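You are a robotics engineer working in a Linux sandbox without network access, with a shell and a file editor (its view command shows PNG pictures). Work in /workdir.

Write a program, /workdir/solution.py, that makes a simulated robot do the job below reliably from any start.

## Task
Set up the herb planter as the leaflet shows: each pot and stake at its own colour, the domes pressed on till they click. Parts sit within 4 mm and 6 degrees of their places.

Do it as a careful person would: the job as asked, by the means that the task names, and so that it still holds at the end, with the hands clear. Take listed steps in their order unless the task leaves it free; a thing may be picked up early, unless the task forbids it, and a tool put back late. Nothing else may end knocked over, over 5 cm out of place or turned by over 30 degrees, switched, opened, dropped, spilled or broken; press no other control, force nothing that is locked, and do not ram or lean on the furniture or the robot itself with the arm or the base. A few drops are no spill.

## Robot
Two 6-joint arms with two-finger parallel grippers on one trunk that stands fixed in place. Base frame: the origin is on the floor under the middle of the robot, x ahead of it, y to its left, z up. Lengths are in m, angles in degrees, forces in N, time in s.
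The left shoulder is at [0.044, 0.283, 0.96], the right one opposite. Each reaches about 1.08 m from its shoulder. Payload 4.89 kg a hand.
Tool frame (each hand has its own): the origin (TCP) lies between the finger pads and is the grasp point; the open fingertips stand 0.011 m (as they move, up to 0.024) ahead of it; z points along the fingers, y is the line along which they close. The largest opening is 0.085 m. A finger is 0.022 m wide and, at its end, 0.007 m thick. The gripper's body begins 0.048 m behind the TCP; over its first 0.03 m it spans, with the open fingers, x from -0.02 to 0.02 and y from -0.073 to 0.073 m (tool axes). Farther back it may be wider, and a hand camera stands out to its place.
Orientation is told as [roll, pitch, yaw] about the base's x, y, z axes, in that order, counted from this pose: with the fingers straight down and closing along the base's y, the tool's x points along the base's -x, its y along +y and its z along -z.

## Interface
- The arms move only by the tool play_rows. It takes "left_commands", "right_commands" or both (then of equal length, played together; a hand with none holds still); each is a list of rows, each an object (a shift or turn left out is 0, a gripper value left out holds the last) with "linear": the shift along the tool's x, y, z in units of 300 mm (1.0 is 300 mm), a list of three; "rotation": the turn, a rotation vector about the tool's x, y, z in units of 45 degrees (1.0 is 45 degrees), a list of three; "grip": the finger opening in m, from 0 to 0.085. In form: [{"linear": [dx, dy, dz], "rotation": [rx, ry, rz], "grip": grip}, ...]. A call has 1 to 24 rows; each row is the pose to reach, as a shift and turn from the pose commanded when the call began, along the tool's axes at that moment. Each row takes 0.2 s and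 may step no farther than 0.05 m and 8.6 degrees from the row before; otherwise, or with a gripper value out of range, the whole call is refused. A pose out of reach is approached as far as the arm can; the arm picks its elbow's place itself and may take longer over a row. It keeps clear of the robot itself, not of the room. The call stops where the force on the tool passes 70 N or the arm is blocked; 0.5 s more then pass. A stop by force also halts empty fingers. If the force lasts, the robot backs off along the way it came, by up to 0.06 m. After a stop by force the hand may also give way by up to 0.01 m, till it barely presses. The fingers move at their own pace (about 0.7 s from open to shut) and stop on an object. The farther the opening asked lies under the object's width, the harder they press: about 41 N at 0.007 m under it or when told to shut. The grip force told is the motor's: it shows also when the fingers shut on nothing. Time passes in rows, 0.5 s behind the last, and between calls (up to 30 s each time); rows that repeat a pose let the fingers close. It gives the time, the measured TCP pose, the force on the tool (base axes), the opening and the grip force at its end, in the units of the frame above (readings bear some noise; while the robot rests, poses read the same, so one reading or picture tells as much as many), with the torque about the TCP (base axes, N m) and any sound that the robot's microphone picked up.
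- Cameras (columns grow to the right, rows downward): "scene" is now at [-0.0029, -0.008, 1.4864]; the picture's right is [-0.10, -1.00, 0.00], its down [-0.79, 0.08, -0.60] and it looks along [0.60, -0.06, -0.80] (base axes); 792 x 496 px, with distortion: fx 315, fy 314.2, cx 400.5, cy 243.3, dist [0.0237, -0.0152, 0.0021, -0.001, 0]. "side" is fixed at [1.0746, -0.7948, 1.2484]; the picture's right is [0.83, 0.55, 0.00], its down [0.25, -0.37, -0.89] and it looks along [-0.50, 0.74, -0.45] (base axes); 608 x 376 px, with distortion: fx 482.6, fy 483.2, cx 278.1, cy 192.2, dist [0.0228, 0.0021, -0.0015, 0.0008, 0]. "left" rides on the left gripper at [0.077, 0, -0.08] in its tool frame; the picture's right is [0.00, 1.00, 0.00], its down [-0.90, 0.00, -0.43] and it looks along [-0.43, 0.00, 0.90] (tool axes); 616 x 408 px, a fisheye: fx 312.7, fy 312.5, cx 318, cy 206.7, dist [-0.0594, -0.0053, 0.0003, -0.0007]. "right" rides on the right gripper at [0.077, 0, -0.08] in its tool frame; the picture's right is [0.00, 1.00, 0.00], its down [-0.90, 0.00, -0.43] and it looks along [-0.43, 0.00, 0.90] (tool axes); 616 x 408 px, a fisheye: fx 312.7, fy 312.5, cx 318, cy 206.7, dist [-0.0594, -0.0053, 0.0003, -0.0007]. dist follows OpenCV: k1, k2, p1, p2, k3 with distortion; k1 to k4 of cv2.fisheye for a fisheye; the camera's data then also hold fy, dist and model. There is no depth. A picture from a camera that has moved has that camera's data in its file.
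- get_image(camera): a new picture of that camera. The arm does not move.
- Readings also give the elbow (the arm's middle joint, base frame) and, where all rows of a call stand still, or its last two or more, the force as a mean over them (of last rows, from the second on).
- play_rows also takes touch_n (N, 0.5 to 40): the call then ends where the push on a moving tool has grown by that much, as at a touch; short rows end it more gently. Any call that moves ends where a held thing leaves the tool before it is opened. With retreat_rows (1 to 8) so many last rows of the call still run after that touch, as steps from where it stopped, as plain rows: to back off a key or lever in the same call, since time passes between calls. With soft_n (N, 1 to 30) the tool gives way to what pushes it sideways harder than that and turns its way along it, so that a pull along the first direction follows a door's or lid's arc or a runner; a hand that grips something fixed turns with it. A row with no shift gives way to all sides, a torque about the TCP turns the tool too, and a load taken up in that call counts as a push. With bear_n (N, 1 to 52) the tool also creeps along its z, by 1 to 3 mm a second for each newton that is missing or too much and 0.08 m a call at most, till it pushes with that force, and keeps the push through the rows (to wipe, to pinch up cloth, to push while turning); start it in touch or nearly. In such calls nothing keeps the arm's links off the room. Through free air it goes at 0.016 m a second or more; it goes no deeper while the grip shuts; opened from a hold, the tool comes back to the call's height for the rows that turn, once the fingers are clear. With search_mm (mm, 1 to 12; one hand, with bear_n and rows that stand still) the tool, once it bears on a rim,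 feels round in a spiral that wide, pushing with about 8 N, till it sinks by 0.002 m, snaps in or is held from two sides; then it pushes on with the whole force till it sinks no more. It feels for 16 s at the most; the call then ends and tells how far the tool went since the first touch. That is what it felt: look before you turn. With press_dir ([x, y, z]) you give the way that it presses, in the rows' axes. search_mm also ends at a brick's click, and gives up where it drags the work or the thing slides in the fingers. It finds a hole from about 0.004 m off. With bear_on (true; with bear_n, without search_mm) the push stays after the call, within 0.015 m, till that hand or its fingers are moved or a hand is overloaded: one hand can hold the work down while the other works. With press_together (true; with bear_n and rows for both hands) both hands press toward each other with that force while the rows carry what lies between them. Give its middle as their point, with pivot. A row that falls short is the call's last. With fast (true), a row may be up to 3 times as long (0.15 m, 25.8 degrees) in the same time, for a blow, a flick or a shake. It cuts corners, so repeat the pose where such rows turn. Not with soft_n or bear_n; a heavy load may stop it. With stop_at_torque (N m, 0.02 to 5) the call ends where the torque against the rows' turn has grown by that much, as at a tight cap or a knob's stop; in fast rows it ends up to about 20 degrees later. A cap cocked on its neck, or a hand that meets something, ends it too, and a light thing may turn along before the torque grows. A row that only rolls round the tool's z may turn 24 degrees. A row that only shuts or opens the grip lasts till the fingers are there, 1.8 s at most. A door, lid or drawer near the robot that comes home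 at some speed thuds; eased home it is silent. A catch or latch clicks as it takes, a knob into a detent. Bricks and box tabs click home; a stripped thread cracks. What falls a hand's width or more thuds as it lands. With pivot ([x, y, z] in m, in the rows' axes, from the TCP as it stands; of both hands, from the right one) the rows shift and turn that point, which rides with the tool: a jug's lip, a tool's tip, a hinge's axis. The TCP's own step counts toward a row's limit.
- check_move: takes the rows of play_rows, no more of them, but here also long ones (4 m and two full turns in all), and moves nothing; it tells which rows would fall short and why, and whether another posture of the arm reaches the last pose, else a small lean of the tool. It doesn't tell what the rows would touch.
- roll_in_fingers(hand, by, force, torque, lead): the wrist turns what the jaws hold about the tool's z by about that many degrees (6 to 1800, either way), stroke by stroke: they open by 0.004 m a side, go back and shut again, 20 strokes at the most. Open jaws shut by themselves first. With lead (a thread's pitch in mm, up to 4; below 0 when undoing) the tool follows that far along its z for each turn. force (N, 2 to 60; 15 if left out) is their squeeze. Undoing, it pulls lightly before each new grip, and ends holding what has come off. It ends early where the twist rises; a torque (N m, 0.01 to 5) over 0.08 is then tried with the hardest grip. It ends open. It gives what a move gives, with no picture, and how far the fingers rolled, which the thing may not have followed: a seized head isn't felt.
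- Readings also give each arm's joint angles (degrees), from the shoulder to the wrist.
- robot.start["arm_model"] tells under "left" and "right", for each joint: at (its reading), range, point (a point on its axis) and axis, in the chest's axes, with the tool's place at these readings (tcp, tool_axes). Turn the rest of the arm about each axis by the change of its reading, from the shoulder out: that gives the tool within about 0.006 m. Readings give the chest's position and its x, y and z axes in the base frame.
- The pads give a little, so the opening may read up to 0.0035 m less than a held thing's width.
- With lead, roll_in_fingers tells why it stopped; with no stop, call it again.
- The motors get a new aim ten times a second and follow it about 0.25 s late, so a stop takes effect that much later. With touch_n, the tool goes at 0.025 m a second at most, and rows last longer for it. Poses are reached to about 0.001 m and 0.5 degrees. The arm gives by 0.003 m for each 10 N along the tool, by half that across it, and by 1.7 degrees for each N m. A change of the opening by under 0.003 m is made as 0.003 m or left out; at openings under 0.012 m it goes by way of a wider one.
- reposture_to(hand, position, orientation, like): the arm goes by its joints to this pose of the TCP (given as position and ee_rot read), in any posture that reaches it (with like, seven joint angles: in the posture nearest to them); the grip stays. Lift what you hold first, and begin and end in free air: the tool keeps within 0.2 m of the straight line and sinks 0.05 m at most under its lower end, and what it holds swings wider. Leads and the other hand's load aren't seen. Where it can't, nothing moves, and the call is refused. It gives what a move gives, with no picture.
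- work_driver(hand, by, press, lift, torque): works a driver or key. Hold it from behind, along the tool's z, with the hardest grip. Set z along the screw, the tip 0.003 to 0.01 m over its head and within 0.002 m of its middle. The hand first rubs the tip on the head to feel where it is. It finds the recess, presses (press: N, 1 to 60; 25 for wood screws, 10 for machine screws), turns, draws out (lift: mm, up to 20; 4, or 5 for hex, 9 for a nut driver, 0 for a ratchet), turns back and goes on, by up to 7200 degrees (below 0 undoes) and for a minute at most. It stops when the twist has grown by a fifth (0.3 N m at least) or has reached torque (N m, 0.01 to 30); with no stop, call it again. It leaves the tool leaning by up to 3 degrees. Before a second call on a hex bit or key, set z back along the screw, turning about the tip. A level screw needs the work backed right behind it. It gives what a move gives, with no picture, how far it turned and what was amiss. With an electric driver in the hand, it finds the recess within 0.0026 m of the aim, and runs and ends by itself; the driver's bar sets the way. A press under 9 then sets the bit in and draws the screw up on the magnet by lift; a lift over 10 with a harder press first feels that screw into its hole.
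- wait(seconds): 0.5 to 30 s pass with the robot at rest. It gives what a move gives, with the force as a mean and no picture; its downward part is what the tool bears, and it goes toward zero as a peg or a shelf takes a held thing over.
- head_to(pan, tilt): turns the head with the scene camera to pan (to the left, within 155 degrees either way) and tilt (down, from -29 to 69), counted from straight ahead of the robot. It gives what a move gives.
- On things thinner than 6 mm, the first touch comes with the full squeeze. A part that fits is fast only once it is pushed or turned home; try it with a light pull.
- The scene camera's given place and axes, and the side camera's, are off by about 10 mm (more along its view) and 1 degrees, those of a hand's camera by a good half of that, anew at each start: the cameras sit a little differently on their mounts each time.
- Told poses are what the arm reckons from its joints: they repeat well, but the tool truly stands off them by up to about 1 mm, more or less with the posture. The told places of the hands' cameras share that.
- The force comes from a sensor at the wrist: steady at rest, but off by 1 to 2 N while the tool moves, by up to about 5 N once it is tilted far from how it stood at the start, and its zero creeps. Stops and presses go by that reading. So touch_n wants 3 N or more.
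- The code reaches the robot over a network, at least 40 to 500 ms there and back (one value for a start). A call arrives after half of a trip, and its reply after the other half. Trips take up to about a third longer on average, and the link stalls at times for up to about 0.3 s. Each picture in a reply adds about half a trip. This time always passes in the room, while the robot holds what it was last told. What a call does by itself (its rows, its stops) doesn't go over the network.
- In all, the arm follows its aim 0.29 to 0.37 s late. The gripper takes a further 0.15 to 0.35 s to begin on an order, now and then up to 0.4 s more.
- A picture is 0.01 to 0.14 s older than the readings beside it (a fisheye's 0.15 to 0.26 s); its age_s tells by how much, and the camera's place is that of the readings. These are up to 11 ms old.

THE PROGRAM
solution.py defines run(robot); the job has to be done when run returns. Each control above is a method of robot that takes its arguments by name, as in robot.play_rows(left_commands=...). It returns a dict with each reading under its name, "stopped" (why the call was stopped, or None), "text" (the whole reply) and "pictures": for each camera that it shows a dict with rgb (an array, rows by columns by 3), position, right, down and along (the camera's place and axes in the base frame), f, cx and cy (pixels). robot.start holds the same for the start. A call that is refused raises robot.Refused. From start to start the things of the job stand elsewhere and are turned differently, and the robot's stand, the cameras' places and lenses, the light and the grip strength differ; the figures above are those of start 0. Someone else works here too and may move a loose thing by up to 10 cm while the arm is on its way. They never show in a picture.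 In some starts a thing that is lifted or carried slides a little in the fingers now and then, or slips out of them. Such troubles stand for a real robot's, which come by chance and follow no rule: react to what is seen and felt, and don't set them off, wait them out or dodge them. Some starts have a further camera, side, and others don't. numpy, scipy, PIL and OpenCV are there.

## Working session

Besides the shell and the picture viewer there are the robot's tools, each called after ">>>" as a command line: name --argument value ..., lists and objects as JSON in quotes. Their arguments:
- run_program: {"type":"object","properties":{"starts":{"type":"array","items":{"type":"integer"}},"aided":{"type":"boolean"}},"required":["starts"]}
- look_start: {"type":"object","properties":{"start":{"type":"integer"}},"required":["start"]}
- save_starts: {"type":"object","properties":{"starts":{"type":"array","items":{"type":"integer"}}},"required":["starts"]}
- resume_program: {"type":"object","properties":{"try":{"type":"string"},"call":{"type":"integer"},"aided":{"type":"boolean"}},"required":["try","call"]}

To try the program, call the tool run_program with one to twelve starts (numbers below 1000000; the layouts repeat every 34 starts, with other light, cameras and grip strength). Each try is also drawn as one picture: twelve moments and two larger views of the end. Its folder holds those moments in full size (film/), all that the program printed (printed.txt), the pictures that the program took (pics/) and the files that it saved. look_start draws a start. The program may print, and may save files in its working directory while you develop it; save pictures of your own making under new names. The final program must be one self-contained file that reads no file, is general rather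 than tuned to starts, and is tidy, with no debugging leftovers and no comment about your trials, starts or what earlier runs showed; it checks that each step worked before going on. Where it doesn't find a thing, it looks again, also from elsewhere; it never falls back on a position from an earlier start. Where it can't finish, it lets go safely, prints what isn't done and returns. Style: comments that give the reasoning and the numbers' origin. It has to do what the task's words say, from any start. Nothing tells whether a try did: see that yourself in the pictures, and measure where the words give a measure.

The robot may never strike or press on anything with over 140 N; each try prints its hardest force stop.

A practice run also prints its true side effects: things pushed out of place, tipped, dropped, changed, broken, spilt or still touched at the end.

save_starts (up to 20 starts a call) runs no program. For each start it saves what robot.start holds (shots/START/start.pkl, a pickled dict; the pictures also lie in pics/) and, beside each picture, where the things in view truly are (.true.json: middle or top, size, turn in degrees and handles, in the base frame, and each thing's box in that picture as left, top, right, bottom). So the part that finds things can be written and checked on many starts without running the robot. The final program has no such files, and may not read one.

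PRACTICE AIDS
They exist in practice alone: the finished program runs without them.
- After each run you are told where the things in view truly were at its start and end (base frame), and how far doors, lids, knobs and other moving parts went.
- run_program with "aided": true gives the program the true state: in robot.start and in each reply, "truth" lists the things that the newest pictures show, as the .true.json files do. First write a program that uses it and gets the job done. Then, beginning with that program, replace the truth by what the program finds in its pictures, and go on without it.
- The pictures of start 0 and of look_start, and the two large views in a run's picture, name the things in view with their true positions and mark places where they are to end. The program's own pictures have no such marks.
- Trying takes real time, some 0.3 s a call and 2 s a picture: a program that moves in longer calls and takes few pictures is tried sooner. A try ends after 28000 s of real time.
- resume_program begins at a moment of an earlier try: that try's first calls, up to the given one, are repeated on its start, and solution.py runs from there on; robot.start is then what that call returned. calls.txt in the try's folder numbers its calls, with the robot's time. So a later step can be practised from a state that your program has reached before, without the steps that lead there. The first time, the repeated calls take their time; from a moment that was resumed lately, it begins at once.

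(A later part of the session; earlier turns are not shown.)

```bash
cd /workdir && cat src/d_arm.py
```

```text
# ------------------------------------------------------------------------------------ moving

class Trouble(Exception):
    """A step didn't work out, and may be tried again."""


class Lost(Exception):
    """Trying again is of no use."""


def raised(T, by):
    return shift(z=by) @ T


class Arm:
    """One arm with its gripper and camera."""

    def __init__(self, robot, side):
        self.robot, self.side = robot, side
        self.mount = np.eye(4)
        self.heard_snap = False
        self.barred = []  # tool poses that turned out to be blocked
        self.read(robot.start)
        model = robot.start["arm_model"][side]
        used = [0, 1, 3, 4, 5, 6]  # the model's third joint is a dummy
        chest = pose(np.multiply(robot.start["chest position"], 1000),
                     np.transpose(robot.start["chest axes"]))
        self.zero, self.limits = np.array(model["at"])[used], np.array(model["range"])[used]
        self.pivots = apply(chest, np.multiply(model["point"], 1000)[used])
        self.axes = unit(np.array(model["axis"])[used] @ chest[:3, :3].T)
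        self.rest = chest @ pose(np.multiply(model["tcp"], 1000), np.transpose(model["tool_axes"]))

    def read(self, reply):
        side = self.side
        axes = Rotation.from_euler("xyz", reply[side + "_ee_rot"], degrees=True).as_matrix()
        self.tool = pose(np.multiply(reply[side + "_position"], 1000), axes) @ DOWN
        self.opening = 1000 * reply[side + "_opening"]
        self.force = np.array(reply[side + "_contact_force"])
        self.joints = np.delete(reply[side + "_joint angles"], 2)
        self.heard_snap |= any(line.startswith("heard") and "snap" in line
                               for line in reply["text"].splitlines())

    def forward(self, joints):
        """For rows of joint angles: the tool's poses, and the joints' places and axes."""
        T = np.tile(np.eye(4), (len(joints), 1, 1))
        places, axes = [], []
        for pivot, axis, change in zip(self.pivots, self.axes, (joints - self.zero).T):
            places.append(T[:, :3, :3] @ pivot + T[:, :3, 3])
            axes.append(T[:, :3, :3] @ axis)
            link = np.tile(np.eye(4), (len(joints), 1, 1))
            link[:, :3, :3] = Rotation.from_rotvec(np.outer(change, axis), degrees=True).as_matrix()
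            link[:, :3, 3] = pivot - link[:, :3, :3] @ pivot
            T = T @ link
        return T @ self.rest, np.stack(places, 1), np.stack(axes, 1)

    def solve(self, poses):
        """Joint angles for tool poses, elbow up and hand down, and which of them are usable."""
        poses = np.array(poses)
        out = poses[:, :2, 3] - self.pivots[0, :2]
        q = np.tile([0.0, 10, 90, 100, 90, 0], (len(poses), 1))
        # The arms are mirror images; each hand stands some 14 degrees inside its arm's plane.
        way = np.sign(self.axes[0, 2])
        q[:, 0] = way * np.degrees(np.arctan2(out[:, 1], out[:, 0])) - 14
        q[:, 5] = q[:, 0] - way * np.degrees(np.arctan2(-poses[:, 0, 1], poses[:, 1, 1]))
        for _ in range(20):
            T, places, axes = self.forward(q)
            twist = Rotation.from_matrix(poses[:, :3, :3] @ T[:, :3, :3].transpose(0, 2, 1))
            # 300 mm, the hand's length, makes turns comparable with shifts.
            error = np.c_[poses[:, :3, 3] - T[:, :3, 3], 300 * twist.as_rotvec()]
            J = np.concatenate([np.cross(axes, T[:, None, :3, 3] - places), 300 * axes], 2)
            change = np.linalg.solve(J @ J.transpose(0, 2, 1) + 100 * np.eye(6), J @ error[..., None])
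            q += np.degrees(change[..., 0]).clip(-25, 25)
            q[:, 2] = q[:, 2].clip(*self.limits[2])
        q[:, 5] = (q[:, 5] + 180) % 360 - 180
        usable = ((q > self.limits[:, 0] + 6) & (q < self.limits[:, 1] - 6)).all(1)
        return q, usable & (norm(error, axis=1) < 1) & (abs(q[:, 4] - 90) < 60)

    def strain(self, poses):
        """What speaks against these tool poses: infinite out of reach, else little where the
        elbow is neither stretched nor folded and the wrist is near the middle of its roll."""
        poses = np.array(poses)
        q, usable = self.solve(poses)
        cost = 0.2 * (abs(q[:, 2] - 85) - 40).clip(0) + 0.02 * abs(q[:, 5])
        cost += 0.6 * (-q[:, 1] - 12).clip(0)  # no camera sees where an elbow swings back to
        # The other arm parks at 45 degrees; hand and wrist stay 400 mm before its plane.
        other = self.pivots[0] * (1, -1, 1)
        for points in (poses[:, :3, 3], poses[:, :3, 3] - 240 * poses[:, :3, 2]):
            usable &= (points - other) @ unit(X + Y * np.sign(self.pivots[0, 1])) > 400
        for T in self.barred:
            apart = norm((poses - T)[:, :3, 3], axis=1) / 60 + norm((poses - T)[:, :3, :3], axis=(1, 2))
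            cost += np.where(apart < 0.15, np.inf, 20 * (1 - apart).clip(0))
        return np.where(usable, cost, np.inf)

    def links(self, tool):
        """Points along the forearm and the wrist; their housings reach 65 mm from these."""
        places = self.forward(self.solve([tool])[0])[1][0]
        return np.concatenate([np.linspace(a, b, 8) for a, b in zip(places[2:], places[3:])])

    def route(self, start, goal, pace):
        """Poses on the straight way between two, pace mm or a quarter as many degrees apart.
        The tool turns as it would with the joints moving evenly, so that the wrist never runs
        into the end of its roll."""
        q = self.solve([start, goal])[0]
        rough = self.forward(np.linspace(*q, 13))[0]
        turned = max(norm(rotvec(inv(a) @ b)) for a, b in zip(rough, rough[1:])) * 12
        n = int(max(norm((goal - start)[:3, 3]), 4.4 * turned) / pace) + 2
        poses = self.forward(np.linspace(*q, n))[0]
        poses[:, :3, 3] = np.linspace(start[:3, 3], goal[:3, 3], n)
        return [start, *poses[1:-1], goal]

    def rows(self, poses, grip=None):
        fingers = {} if grip is None else {"grip": float(np.clip(grip, 0, 85)) / 1000}
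        rows, spin = [], np.zeros(3)
        for T in inv(self.tool) @ np.array(poses):
            # Past half a turn the rotation vector has to grow on instead of flipping over.
            spin = min(rotvec(T), rotvec(T) - 360 * unit(rotvec(T)), key=lambda r: norm(r - spin))
            rows.append({"linear": (T[:3, 3] / 300).tolist(), "rotation": (spin / 45).tolist(), **fingers})
        return {self.side + "_commands": rows}

    def can(self, *goals):
        """Asks the robot whether the arm gets to one or two poses in turn, each from above."""
        poses = []
        for start, goal in zip((self.tool, *goals), goals):
            poses += [*self.route(raised(start, 60), raised(goal, 60), 200), goal]
        try:
            return "fall short" not in self.robot.check_move(**self.rows(poses))["text"]
        except self.robot.Refused:
            return False

    def play(self, poses, grip=None, **options):
        """Plays tool poses as rows. Gives why it stopped early, or None."""
        for first in range(0, len(poses), 24):
            try:
                reply = self.robot.play_rows(**self.rows(poses[first:first + 24], grip), **options)
            except self.robot.Refused as refusal:
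                return str(refusal)
            self.read(reply)
            if reply["stopped"] or "out of reach" in reply["text"]:
                return reply["stopped"] or "out of reach"
        return None

    def move(self, *waypoints, pace=40, settle=0, **options):
        """Goes straight from pose to pose, pace mm and at most 7.5 degrees a row."""
        poses, last = [], self.tool
        for T in waypoints:
            leg = inv(last) @ T
            six = np.r_[leg[:3, 3], rotvec(leg)]
            n = int(max(norm(six[:3]) / pace, norm(six[3:]) / 7.5)) + 1
            poses += [last @ step(six * k / n) for k in range(1, n + 1)]
            last = T
        return self.play(poses + [last] * settle, **options)

    def go(self, *waypoints, **options):
        """A move through free air. If it is blocked, the hand goes back the way it came."""
        def apart(T):
            return norm((T - self.tool)[:3, 3]) + 2 * norm(rotvec(inv(T) @ self.tool))

        way = [self.tool, *waypoints]
        why = self.move(*waypoints, **options)
        if why and "left the tool" in why:
            raise Trouble("the part slipped out of the fingers")
        if why or apart(way[-1]) > 15:
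            self.barred.append(way[-1])
            self.move(*way[max(0, np.argmin([apart(T) for T in way]) - 1)::-1], pace=20)
            raise Trouble(f"the {self.side} arm was held up")

    def feel(self, goal, force=4):
        """Moves gently till it touches (3 mm rows; 4 N is just over the sensor's drift).
        Gives how far it stayed short of the goal."""
        self.move(goal, pace=3, touch_n=force)
        return norm((self.tool - goal)[:3, 3])

    def grip(self, opening):
        self.play([self.tool], grip=opening)

    def holds(self, grasp):
        # The pads give by up to 3.5 mm; empty fingers shut to the opening asked.
        return max(grasp.width - 4, grasp.squeeze + 1) < self.opening < grasp.width + 3

    def release(self, opening):
        """Opens just so far and draws the fingers straight back."""
        self.grip(opening)
        self.move(self.tool @ shift(z=-60), pace=15, settle=3)

    def look(self):
        picture = self.robot.get_image(camera=self.side)["pictures"][self.side]
        return View(picture, self, self.opening)
```

```bash
cd /workdir && sed -n 1,340p src/e_job.py
```

```text
# ----------------------------------------------------------------------------------- the job

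SEEN = 0.25  # a fit's quality is 0.35 to 0.8 on the thing itself, and mostly under 0.2 on clutter
SURE = 0.33  # asked where many poses are tried, or where a wrong one would lead the fingers
GONE = 0.15  # with less than this share of its edges a thing isn't there any more

Plan = collections.namedtuple("Plan", "cost arm grasp pick place final")


def note(*what):
    pass


class Job:
    def __init__(self, robot):
        self.robot = robot
        self.arms = [Arm(robot, side) for side in ("left", "right")]
        self.parts = make_parts()
        self.tank, self.deck = self.parts[:2]
        self.active = None  # the arm at work; the other one is parked
        self.board = None   # the height of the kit's board
        self.kit = None     # the tank's first pose, by which board and leaflet are known
        self.holders = []   # poses of the holders in which stakes and gauge stood
        self.spots = []     # where parts stood on the bare board: places to set one down
        self.mistaken = []  # (shape, place) where a closer look found nothing

    # -- where things are

    def others(self, *but):
        things = [(p.shape, p.pose) for p in self.parts if p.pose is not None and p not in but]
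        return things + ([] if self.kit is None else [(LEAFLET, self.kit)])

    def obstacles(self, *but):
        return self.others(*but) + [(HOLDER, T) for T in self.holders]

    def relief(self, margin):
        """Gives a function for the height of the highest known thing within margin of points."""
        def cells(places):  # 10 mm wide, over all that the arms reach
            return tuple((places[:, :2] / 10 + 150).astype(int).clip(0, 299).T)

        tops = np.full((300, 300), float(self.board))
        for shape, T in self.obstacles():
            places = apply(T, shape.bulk.points)
            np.maximum.at(tops, cells(places), places[:, 2])
        tops = ndimage.maximum_filter(tops, margin // 5 + 1)
        return lambda places: tops[cells(places)]

    def room(self, arm, tool, opening, part):
        """The least room that hand and arm have in this pose, but for the part they go for."""
        shape, links = hand(int(opening)), arm.links(tool)
        gaps = [min(gap(shape, tool, other, T), other.distance(apply(inv(T), links)).min() - 65)
                for other, T in self.obstacles(part)]
        # Beside the board a part lies lower. Fingers may brush the ground, as they feel their way.
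        ground = min(self.board, part.shape.bottom(part.pose)) if part else self.board
        return min([shape.bottom(tool) - ground + 3] + gaps)

    def choose(self, arm, tools, costs, opening, part=None):
        """Of these tool poses the best that the arm reaches, also from above, with its cost."""
        best, found = np.inf, None
        if not len(tools):
            return best, found
        lifted = [raised(T, 100) for T in tools]
        costs = costs + arm.strain(tools) + np.where(arm.solve(lifted)[1], 0, np.inf)
        for k in np.argsort(costs):
            if costs[k] >= best:
                break
            room = self.room(arm, tools[k], opening, part)
            cost = costs[k] + 0.5 * max(0, 7 - room) ** 2
            if room > 0.5 and cost < best:
                best, found = cost, tools[k]
        return best, found

    # -- moving about

    def travel(self, arm, goal, part=None, held=None, **options):
        """Goes up, across and down. An empty hand stays above the highest loose part, whether
        seen or not; a part is carried no higher than it takes to clear what lies under it."""
        points, floor, pace = hand(int(max(arm.opening, options.get("grip", 0)))).points, 78, 40
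        if part:
            points, floor, pace = np.r_[points, apply(held, part.shape.bulk.points)], part.lift - 12, 30
        tops, route = self.relief(20), arm.route(arm.tool, goal, pace)
        needs = [T[2, 3] + (tops(p).clip(self.board + floor) + 15 - p[:, 2]).max()
                 for T in route for p in [apply(T, points)]]
        needs = np.maximum(ndimage.maximum_filter1d(needs, 3), min(arm.tool[2, 3], goal[2, 3]))
        if not part:
            needs = np.maximum(needs, [T[2, 3] for T in route])
        needs[[0, -1]] = np.maximum(needs[[0, -1]], (arm.tool[2, 3], goal[2, 3]))
        heights = np.minimum(np.maximum.accumulate(needs), np.maximum.accumulate(needs[::-1])[::-1])
        route = [raised(T, height - T[2, 3]) for T, height in zip(route, heights)]
        # The arm lags by 0.3 s; repeating the corners keeps it from cutting them.
        up = [route[0]] * 2 if heights[0] > arm.tool[2, 3] + 3 else []
        down = [route[-1]] * 2 + [goal] if heights[-1] > goal[2, 3] + 3 else []
        arm.go(*up, *route[1:-1], route[-1] if down else goal, *down, pace=pace + 5, **options)

    def park(self, arm):
        """Raises the hand and swings it out to its own side, clear of the other arm's work."""
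        side = np.sign(arm.pivots[0, 1])
        self.travel(arm, shift(*arm.pivots[0, :2], self.board + 450) @ turn(Z, 45 * side)
                    @ shift(420) @ DOWN)

    def use(self, arm):
        if self.active not in (arm, None):
            self.park(self.active)
        self.active = arm

    def look_at(self, point, distance, like=None, arms=None, slant=None):
        """Takes a picture of a point: with the tool turned about as in like, or from the
        direction slant, or else from above. Gives it in a list, empty if no hand gets there."""
        def cost(arm, T):
            if like is not None:
                return 0.1 * norm(rotvec(inv(like) @ T))
            lean, roll = angle(T[:3, 2], -Z), norm(rotvec(inv(arm.tool) @ T))
            if slant is None:
                return 0.2 * lean + 0.02 * roll
            return 0.05 * lean + 0.02 * roll + 0.3 * angle((T @ CAMERA)[:3, 3] - point, slant)

        # 18 degrees off the tool's axis the point shows well, and above the fingers.
        back = inv(shift(*CAMERA[:3, 3]) @ turn(Y, -18) @ shift(z=distance))
        tools = [shift(*point) @ turn(Z, yaw) @ turn(Y, lean) @ DOWN @ turn(Y, -18) @ back
                 for yaw in range(0, 360, 15) for lean in range(-40, 41, 20)]
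        for _ in range(5):
            options = []
            for arm in arms or self.arms:
                costs = np.array([cost(arm, T) for T in tools]) + 6 * (arm is not self.active)
                options.append((*self.choose(arm, tools, costs, 85), arm))
            _, tool, arm = min(options, key=lambda option: option[0])
            if tool is None:
                break
            with contextlib.suppress(Trouble):
                self.use(arm)
                if arm.can(tool):
                    self.travel(arm, tool, settle=3, grip=85)
                    return [arm.look()]
                arm.barred.append(tool)
        return []

    # -- finding things

    def find_deck(self):
        """The head looks for the deck, first as it stands, then with the arms out of the way."""
        pictures = self.robot.start["pictures"]
        for pan in (None, 0, -30, 30):
            if pan is not None:
                self.robot.head_to(pan=pan, tilt=50)
                pictures = self.robot.get_image(camera="scene")["pictures"]
            # All that the arms reach, at about the height of a table.
            self.deck.pose = spot_deck(View(pictures["scene"]), (550, 0, 760), 750)
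            self.board = 760 if self.deck.pose is None else self.deck.pose[2, 3] - 18
            if pan is None:
                for arm in self.arms:
                    self.park(arm)
            if self.deck.pose is not None:
                return
        raise Lost("the deck isn't to be seen")

    def calibrate(self, arm):
        """Finds how the hand's camera sits on its mount, from the deck seen from all round.
        Turns about the vertical show the sideways error, leans the error along the tool.
        Gives the pictures, or none if it didn't work."""
        deck, arm.mount = self.deck, np.eye(4)
        views = self.look_at(deck.centre, 320, arms=[arm])
        found = spot_deck(views[0], deck.centre, 300) if views else None
        if found is None:
            return []
        deck.pose = Fit(views, DECK, found, (3, 3, 6, 0, 0, 1)).pose
        for yaw, lean, distance in ((90, 20, 210), (90, -20, 190), (180, 20, 220), (180, -20, 220),
                                    (0, -20, 220), (0, 20, 220), (-90, 0, 190)):
            like = deck.pose @ turn(Z, yaw) @ turn(Y, lean) @ DOWN
            views += self.look_at(deck.centre, distance, like, [arm])
        for size in (1, 0.3):  # the task tells of some 6 mm and 0.6 degrees
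            fit = Fit(views, DECK, deck.pose, size * np.array((6, 6, 6, 0, 0, 1)),
                      mount_spread=size * np.array((5, 5, 5, 0.6, 0.6, 0.6)))
            deck.pose, arm.mount = fit.pose, arm.mount @ fit.mount
        note("calibrated", deck, fit)
        deck.views, self.board = views[-3:], deck.pose[2, 3] - 18
        return views if fit.support.min() > SEEN else []

    def survey(self):
        """Pictures of the board and its borders, most spots from two or more of them."""
        stations = [(x, -110) for x in (360, 150, -60, -270)] + [(x, 80) for x in (-270, -60, 150, 360)]
        return [view for x, y in stations for view in self.look_at(apply(self.kit, (x, y, -65)), 310)]

    def measure(self, part, views, guess, *sizes):
        """Fits a loose part in the views, once for each size: that scales how far off it may be."""
        tilt = 12 if part.strayed and part.base else part.tilt
        spread = np.array((6, 6, 4, tilt, tilt, 300 / part.shape.radius))
        for size in sizes:
            centre = apply(guess, (0, 0, 47) if part.shape is DOME else part.shape.centre)
            holder = [(HOLDER, guess)] if part.holder and not part.strayed else []
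            fit = Fit(views, part.shape, guess, size * spread, pose(centre), self.obstacles(part) + holder)
            guess = fit.pose
        return fit

    def free(self, part, T, slack):
        """Whether a part could lie there: by the kit, and not within something else."""
        middle = apply(T, part.shape.centre)
        if self.kit is not None and AREA.distance(apply(inv(self.kit), [middle]))[0] > 0:
            return False
        if sum(shape is part.shape and norm(place - middle) < 15 for shape, place in self.mistaken) > 1:
            return False
        return all(gap(part.shape, T, *thing) > -slack for thing in self.others(part))

    def nearest(self, views, point, count):
        tall = [(shape, T) for shape, T in self.others() if shape is LEAFLET]
        return sorted((view for view in views if view.sees(point[None], tall)[0]),
                      key=lambda view: norm(view.camera[:3, 3] - point))[:count]

    def usual_poses(self, part, views, centre, half):
        """Scores and guesses for a part that lies as it does in the kit."""
        turns = range(0, 360, int(500 / part.shape.radius)) if part.twins is not ROUND else [0]
        tall = [(shape, T) for shape, T in self.others(part) if shape in (TANK, LEAFLET)]
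        guesses = spot(views, part.shape, part.cue, raised(part.rest, self.board),
                       np.add(self.board, part.cuts), turns, centre, half, tall)
        return list(itertools.islice((g for g in guesses if self.free(part, g[1], 7)), 20))

    def accept(self, part, fit):
        part.pose, part.views = fit.pose, fit.views
        # A stake's faces look alike. A standing one keeps facing the way it does; a lying one
        # gets its upper face, and so the leaning hand, to the side away from the domes.
        if "stake" in part.name and fit.pose[:3, 1] @ (self.tank.pose[:3, 1] - 2 * Z) < 0:
            part.pose = fit.pose @ turn(Z, 180)
        note("found", part, fit)

    def find(self, part, views, centre, half):
        """Searches the views for a part that lies as it does in the kit."""
        fits = []
        for score, guess in self.usual_poses(part, views, centre, half):
            fit = self.measure(part, self.nearest(views, apply(guess, part.shape.centre), 3), guess, 1, 0.4)
            note("candidate", part, fit, score)
            if fit.quality > SEEN and self.free(part, fit.pose, 2.5):
                fits.append((fit.quality + score / 4, fit))
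        if fits:
            self.accept(part, max(fits, key=lambda f: f[0])[1])

    def hunt(self, part, views, centre, half):
        """Searches the views for a part that may lie any way round, also on other things."""
        part.strayed = True
        guesses = [T for _, T in self.usual_poses(part, views, centre, half)[:6]]
        if part is self.deck:
            guesses += [T for T in (spot_deck(view, centre, half) for view in views) if T is not None]
        ground = self.board - 12  # the table; the board is 11 mm thick
        spots = np.concatenate([level_grid((*centre[:2], ground + up), half)[::3, ::3].reshape(-1, 3)
                                for up in range(3, 150, 9)])
        spots = spots[spots[:, 2] < self.relief(30)(spots) + 35]
        spots = spots[AREA.distance(apply(inv(self.kit), spots)) < 0]
        spots = spots[sum(view.sees(spots, self.others()) for view in views) > 1]
        if len(spots):
            guesses += swarm(views, part.shape, part.cue, spots, ground)
        # It may also have dropped into its own place or a like one, where it overlaps its base.
        seats = [p.goal for p in self.parts if p.base is part.base and p.depth == part.depth
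                 and p.base.placed and not p.placed]
        fits = []
        for guess in guesses + seats:
            near = self.nearest(views, apply(guess, part.shape.centre), 4)
            fit = self.measure(part, near, guess, 0.7, 0.4, 0.3)
            seated = any(norm((fit.pose - T)[:3, 3]) < 6 for T in seats)
            note("candidate", part, fit, fit.share)
            if fit.share > SURE and fit.length > 25 and (seated or self.free(part, fit.pose, 3)):
                fits.append(fit)
        if fits:
            self.accept(part, max(fits, key=lambda fit: (fit.share - GONE) * fit.length ** 0.5))

    def take_stock(self, views, centre, half):
        """Brings what is known of the things round a place up to date."""
        def around(place):
            return place is None or norm((place - centre)[:2]) < half

        for part in self.parts:
            if part.pose is None or not around(part.centre):
                continue
            near = self.nearest(views, part.centre, 4)
            if part.placed and part.base:
                if part.base.placed:
                    self.check(part, near)
                continue
            fit = self.measure(part, near, part.pose, 0.7, 0.3)
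            note("stock", part, fit)
            if fit.length > 25 and fit.share < SEEN:
                part.lose()
            elif fit.length > 25 and norm((fit.pose - part.pose)[:3, 3]) > 3:
                self.accept(part, fit)
        if self.tank.pose is None:
            self.find_planter(views, centre)
        for part in self.parts[1:]:
            if part.pose is None and around(part.last) and self.tank.placed:
                self.hunt(part, views, centre, half)

    def find_planter(self, views, centre):
        """Finds the tank; whatever sits in it has gone along with it."""
        inside = [part for part in self.parts if part.placed]
        for part in inside:
            part.pose = None
        self.find(self.tank, views, centre, 380)
        if self.tank.pose is not None:
            self.tank.placed = True
            for part in inside:
                part.pose = part.goal

    def look_round(self, point, distance=270):
        """Takes stock of a place from four sides."""
        centre = np.r_[point[:2], self.board]
        views = [view for yaw, lean in ((0, 28), (90, 28), (0, -28), (90, -28)) for view in
                 self.look_at(centre, distance, slant=apply(turn(Z, yaw) @ turn(Y, lean), Z))]
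        note("searching", self.tank, len(views))
        if views:
            self.take_stock(views, centre, 220)

    def search(self, part):
        """Looks for a part round where it was last, then all over the table."""
        if part.last is not None:
            self.look_round(part.last)
        if part.pose is None:
            self.take_stock(self.survey(), self.kit[:3, 3], 540)
            if part.pose is None:
                raise Trouble(f"the {part.name} isn't to be seen")
            place = part.centre
            part.lose()
            self.look_round(place)  # what shows from afar has to show from near by as well

    # -- handling a part

    def stopovers(self, part):
        """Lists of free poses in which a part can be set down for a new grip, upright first."""
        for tilt in part.stands:
            if tilt == 0 or tilt < angle(part.pose[:3, 2], Z) - 20:
                rest = turn(X, tilt) @ shift(*-part.shape.centre)
                rest = raised(rest, self.board - part.shape.bottom(rest))
                yaws = [0] if tilt == 0 and part.twins is ROUND else range(0, 360, 30)
                spots = sorted(self.spots, key=lambda spot: norm(spot - part.centre[:2]))
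                poses = (shift(*spot) @ turn(Z, yaw) @ rest for spot in spots for yaw in yaws)
                poses = (T for T in poses if all(gap(part.shape, T, *o) > 9 for o in self.obstacles(part)))
                yield list(itertools.islice(poses, 36))

    def reach(self, arm, part, grasp, poses, opening):
        """The best tool pose, leaning by under 60 degrees, for a grasp at any of a part's poses."""
        tools = np.array([T @ twin @ grasp.tool for T in poses for twin in part.twins]).reshape(-1, 4, 4)
        leans = angle(tools[:, :3, 2], -Z)
        return self.choose(arm, tools[leans < 60], 0.05 * leans[leans < 60], opening, part)

    def plan(self, part):
```

```bash
cd /workdir && sed -n 340,660p src/e_job.py
```

```text
    def plan(self, part):
        """The arm and grasp that serve both where the part lies and where it has to go."""
        for stage, targets in enumerate(itertools.chain([[part.goal]], self.stopovers(part))):
            for _ in range(8):
                best = Plan(np.inf, *[None] * 5)
                for grasp, arm in itertools.product(part.grasps, self.arms):
                    cost = grasp.cost + 3 * (arm is not self.active)
                    if cost < best.cost:
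                        more, pick = self.reach(arm, part, grasp, [part.pose], grasp.width + 16)
                        cost += more
                    if cost < best.cost:
                        more, place = self.reach(arm, part, grasp, targets, grasp.width + 7)
                        if cost + more < best.cost:
                            best = Plan(cost + more, arm, grasp, pick, place, stage == 0)
                if best.arm is None:
                    break
                self.use(best.arm)
                note("plan", part, *best)
                if best.arm.can(best.pick, best.place):
                    return best
                best.arm.barred.append(best.place if best.arm.can(best.pick) else best.pick)
        raise Trouble(f"no grasp reaches the {part.name}")

    def approach(self, part):
        """Brings the open hand just over the part and measures it once more from there."""
        for _ in range(4):
            plan = self.plan(part)
            arm, grip, expected = plan.arm, inv(part.pose) @ plan.pick, part.centre
            self.travel(arm, plan.pick @ shift(z=-60), settle=3, grip=plan.grasp.width + 16)
            view = arm.look()
            fit = self.measure(part, [view], part.pose, 0.4)
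            note("hover", part, fit)
            if fit.share < SURE:
                self.mistaken.append((part.shape, part.centre))
                part.lose()
                raise Trouble(f"the {part.name} isn't where it was seen")
            if norm(apply(fit.pose, part.shape.centre) - expected) > 5:
                part.views = []  # it has been moved since they were taken
            fit = self.measure(part, [view, *part.views[:4]], fit.pose, 0.3)
            note("hover2", part, fit)
            part.pose, part.views = fit.pose, fit.views
            pick = part.pose @ grip
            if norm(part.centre - expected) < 4 and angle(pick[:3, 2], plan.pick[:3, 2]) < 5:
                return plan._replace(pick=pick)
        raise Trouble(f"the {part.name} doesn't keep still")

    def fetch(self, part):
        """Takes the part and lifts it."""
        _, arm, grasp, pick, _, _ = plan = self.approach(part)
        arm.go(pick @ shift(z=-40))
        if arm.feel(pick, 6) > 3:
            arm.barred.append(pick)
            arm.release(grasp.width + 16)
            raise Trouble(f"the fingers met something beside the {part.name}")
        arm.go(pick, settle=1)
        arm.grip(grasp.squeeze)
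        note("gripped", part, arm)
        part.lose()
        return plan

    def check_hold(self, part, plan):
        if not plan.arm.holds(plan.grasp):
            raise Trouble(f"the {part.name} isn't in the fingers")

    def set_down(self, part, plan, tool):
        """Lowers the held part till it touches, at a tool pose or else where the hand is."""
        arm, held = plan.arm, inv(plan.grasp.tool)
        with contextlib.suppress(Trouble):
            self.travel(arm, raised(tool, part.lift), part, held, settle=2)
        if arm.holds(plan.grasp):
            arm.feel(raised(arm.tool, self.board - 20 - part.shape.bottom(arm.tool @ held)))
        part.last = apply(arm.tool @ held, part.shape.centre)
        note("setdown", part)
        arm.release(plan.grasp.width + 12)

    def see_held(self, part, arm, held, high=None):
        """Measures in one picture how a part sits in the fingers, and where its base is.

        It can only slide along the pads and turn between them. A picture tells depth poorly,
        so a slide counts only if it fits clearly better. Once the foot has touched the hole's
        rim, so much higher than expected, its height is known and settles the depth.
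        """
        view, guess, others = arm.look(), arm.tool @ held, self.others()
        if high is None:
            near = guess, (0.7, 0.3, 0.7, 0.2, 0.7, 0.5), arm.tool
        else:
            guess, across = raised(guess, -high), arm.tool[:3, 1]
            near = (guess, (2, 0.4, 0.2, 0.4, 2, 0.5),
                    pose(guess[:3, 3], np.c_[np.cross(across, Z), across, Z]))
        fit, slid = (Fit([view], part.shape, *prior, others, toned=False)
                     for prior in (near, (arm.tool @ held, (4, 0.3, 4, 0.3, 6, 1), arm.tool)))
        note("held", part, slid if slid.share > fit.share + 0.08 else fit, arm, held, fit.share, slid.share, high)
        if slid.share > fit.share + 0.08:
            fit = slid
        if fit.share < GONE:
            raise Trouble(f"the {part.name} doesn't show in the fingers")
        if not self.refresh(part.base, [view], [(part.shape, fit.pose)]):
            raise Trouble(f"the {part.base.name} isn't where it was")
        return inv(arm.tool) @ fit.pose

    def insert(self, part, plan):
        """Brings the held part over its hole and feels it in, by light touches."""
        arm, held = plan.arm, inv(plan.grasp.tool)
        seat = inv(part.base.pose) @ plan.place @ held

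        def miss(tool):
            return (inv(part.base.pose) @ tool @ held - seat)[:3, 3]

        self.travel(arm, raised(plan.place, part.hover), part, held, settle=3)
        self.check_hold(part, plan)
        held = self.see_held(part, arm, held)
        # Where the hole may lie, seen from the aim. Across the camera's view the picture is
        # good to 0.4 mm, along it to 0.7 mm, and now and then it errs by three times that.
        line = np.arange(-40, 41) / 10
        offsets = np.stack(np.meshgrid(line, line, indexing="ij"), -1)
        across = unit((inv(part.base.pose) @ arm.tool)[:2, 1])
        square = (offsets @ across / 0.4) ** 2 + (offsets @ (across[::-1] * (1, -1)) / 0.7) ** 2
        belief = np.exp(-square / 2) + 0.02 * np.exp(-square / 18)
        for peck in range(30):
            chance = ndimage.uniform_filter(belief, [int(20 * p) + 1 for p in part.play], mode="constant")
            offset = offsets[np.unravel_index(chance.argmax(), chance.shape)]
            aim = part.base.pose @ shift(*offset) @ seat @ inv(held)
            for _ in range(3):  # each move ends some 0.5 mm off, by chance
                arm.go(raised(aim, part.depth + 4), pace=10, settle=1)
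                if (abs(miss(arm.tool)[:2] - offset) < np.add(part.play, 0.1).clip(0, 0.7)).all():
                    break
            arm.feel(raised(aim, -3))
            touched = arm.tool
            note("peck", part, offset, miss(touched), arm)
            self.check_hold(part, plan)
            high = miss(touched)[2] - part.depth
            if high < -min(7, 0.4 * part.depth):
                break
            if peck % 3 == 0:
                # Another height each time puts the foot before another background.
                rise = (0.7, 1.3, 1)[peck // 3 % 3] * (part.hover - part.depth)
                arm.go(raised(touched, rise), pace=10, settle=3)
                held = self.see_held(part, arm, held, high)
            else:
                arm.go(raised(touched, 2))
            tried = (abs(offsets - miss(touched)[:2]) < part.play).all(-1)
            belief *= 1 - 0.85 * ndimage.gaussian_filter(tried * 1.0, 1.5)
        else:
            arm.barred.append(plan.place)  # another grasp may do better
            raise Trouble(f"the {part.name} doesn't go in")
        for force in (7, 12):
            if miss(arm.tool)[2] > 1.5:
                arm.feel(raised(arm.tool, -miss(arm.tool)[2] - 3), force)
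                note("push", part, offset, miss(arm.tool), arm)
        part.pose = arm.tool @ held
        arm.release(plan.grasp.width + 7)

    def refresh(self, part, views, more=()):
        """A fresh measure of something that a part goes into; it may have been nudged.
        Tells whether it is there."""
        spread, pivot = np.array((0.7, 0.7, 0.2, 0.05, 0.05, 0.2)), part.pose
        if part.name == "mast":  # it leans by up to 1.2 degrees in its socket
            spread, pivot = np.array((0.4, 0.4, 0.3, 0.8, 0.8, 0.5)), part.pose @ shift(z=20)
        for size in (1, 6):
            fit = Fit(views, part.shape, part.pose, spread * (size, size, 1, 1, 1, size), pivot,
                      self.others(part) + list(more))
            note("base", part, fit)
            if fit.share > SURE:
                part.pose = fit.pose
                break
        return fit.share > GONE

    def sits(self, part):
        """Whether the part's measured pose is in its place, within the task's 4 mm and 6 degrees."""
        error = min((inv(part.goal) @ part.pose @ twin for twin in part.twins),
                    key=lambda T: norm(rotvec(T)))
        if norm(error[:3, 3]) > 4 or norm(rotvec(error)) > 6:
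            return False
        part.pose = part.goal @ error
        return True

    def check(self, part, views):
        """Measures a part in its hole. The hole holds it sideways, so one view tells its height."""
        guess = min((part.goal @ twin for twin in part.twins),
                    key=lambda T: norm(rotvec(inv(T) @ part.pose)))
        spread = (*np.add(part.play, 0.3).clip(0, 1), 2.5, 1.5, 1.5, 1.2)
        fit = Fit(views, part.shape, guess, spread, guess @ shift(z=part.depth / 2),
                  self.others(part), toned=False)
        note("check", part, fit, inv(guess) @ fit.pose)
        if fit.length > 15:  # else it is hidden, as a pot is under its dome
            part.pose, part.views = fit.pose, views
            if fit.share < 0.2:
                part.lose()
            elif not self.sits(part):
                part.placed = False

    def click(self, dome):
        """Presses on the knob with shut fingertips till the dome is heard to click."""
        top = level(dome.pose @ shift(z=47))
        tools = [top @ turn(Z, yaw) @ DOWN @ shift(z=-fingertip(0)) for yaw in range(0, 360, 15)]
        for arm in sorted(self.arms, key=lambda arm: arm is not self.active):
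            costs = np.array([0.05 * norm(rotvec(inv(arm.tool) @ T)) for T in tools])
            tool = self.choose(arm, tools, costs, 0, dome)[1]
            if tool is not None:
                break
        else:
            raise Trouble("no hand reaches the dome's knob")
        self.use(arm)
        self.travel(arm, raised(tool, 45), settle=4, grip=0)
        arm.go(raised(tool, 6))
        arm.feel(raised(tool, -5))
        note("pressed", dome, arm, 4)
        for force in (30, 52):  # push fits take 5 to 45 N
            if not arm.heard_snap:
                arm.move(arm.tool, settle=10, bear_n=force)
                note("pressed", dome, arm, force)
        arm.move(raised(arm.tool, 50), pace=20)
        return arm.heard_snap

    def carry(self, part):
        """Takes a part to its place, or to where it can be taken in a better way."""
        plan = self.fetch(part)
        arm = plan.arm
        try:
            self.check_hold(part, plan)
            arm.go(raised(arm.tool, part.lift), pace=8)
            self.check_hold(part, plan)
            if plan.final:
                self.insert(part, plan)
        except Trouble:
            if arm.holds(plan.grasp):
                self.set_down(part, plan, plan.pick)
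            else:
                part.last = apply(arm.tool @ inv(plan.grasp.tool), part.shape.centre)
                arm.release(plan.grasp.width + 16)
            raise
        if plan.final:
            view = arm.look()
            self.refresh(part.base, [view])
            self.check(part, [view])
        else:
            self.set_down(part, plan, plan.place)

    def install(self, part):
        """One try at getting a part, which has been found, into its place."""
        for arm in self.arms:
            arm.heard_snap = False
        if not self.sits(part):
            self.carry(part)
        if part.pose is not None and self.sits(part):
            part.placed = part.shape is not DOME or self.click(part)
            if not part.placed:
                self.carry(part)  # lifted off and set on anew, it may click at the next try

    def lay_out(self):
        """Calibrates the hands' cameras and finds all the parts."""
        self.find_deck()
        views = {arm: self.calibrate(arm) or self.calibrate(arm) for arm in self.arms}
        self.arms = [arm for arm in self.arms if views[arm]]
        if not self.arms:
            raise Lost("the hands' cameras don't make out the deck")
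        views = sum(views.values(), [])
        for distance in (400, 330):
            views += self.look_at(apply(self.deck.pose, (0, 130, 0)), distance)
            self.find_planter(views, self.deck.centre)
            if self.tank.placed:
                break
        else:
            raise Lost("the tank isn't to be seen")
        self.kit = self.tank.pose
        views = self.survey()
        self.tank.pose = self.measure(self.tank, views, self.tank.pose, 1, 0.3).pose
        for part in self.parts[2:]:
            self.find(part, views, self.tank.centre, 540)
            if part.pose is not None and part.holder:
                self.holders.append(part.pose)
            if part.pose is not None and part.stands and abs(part.pose[2, 3] - self.board) < 3:
                self.spots.append(part.centre[:2])
        for part in self.parts[2:]:
            if part.pose is None:
                self.hunt(part, views, self.tank.centre, 540)
                if part.pose is not None:
                    part.lose()
                    self.look_round(part.last)

    def work(self):
        """Takes the first step that isn't done, till a last look all round shows them all done."""
        while True:
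            part = next((part for part in self.parts if not part.placed), None)
            if part is None:
                self.look_round(self.tank.centre, 380)
                if all(part.placed for part in self.parts):
                    return
                continue
            part.tries += 1
            if part.tries > 8:
                raise Lost(f"giving up on the {part.name}")
            try:
                if part.pose is None:
                    self.search(part)
                else:
                    self.install(part)
            except Trouble as trouble:
                print(trouble)
                note("trouble", part)
                self.look_round(part.centre if part.pose is not None else
                                part.last if part.last is not None else self.kit[:3, 3])


def run(robot):
    job = Job(robot)
    try:
        job.lay_out()
        job.work()
    except (Lost, Trouble) as trouble:
        print(trouble)
    if job.active:
        with contextlib.suppress(Trouble):
            job.park(job.active)
    left = [part.name for part in job.parts[1:] if not part.placed]
    print("Not done: " + ", ".join(left) if left else "The planter is set up.")
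```

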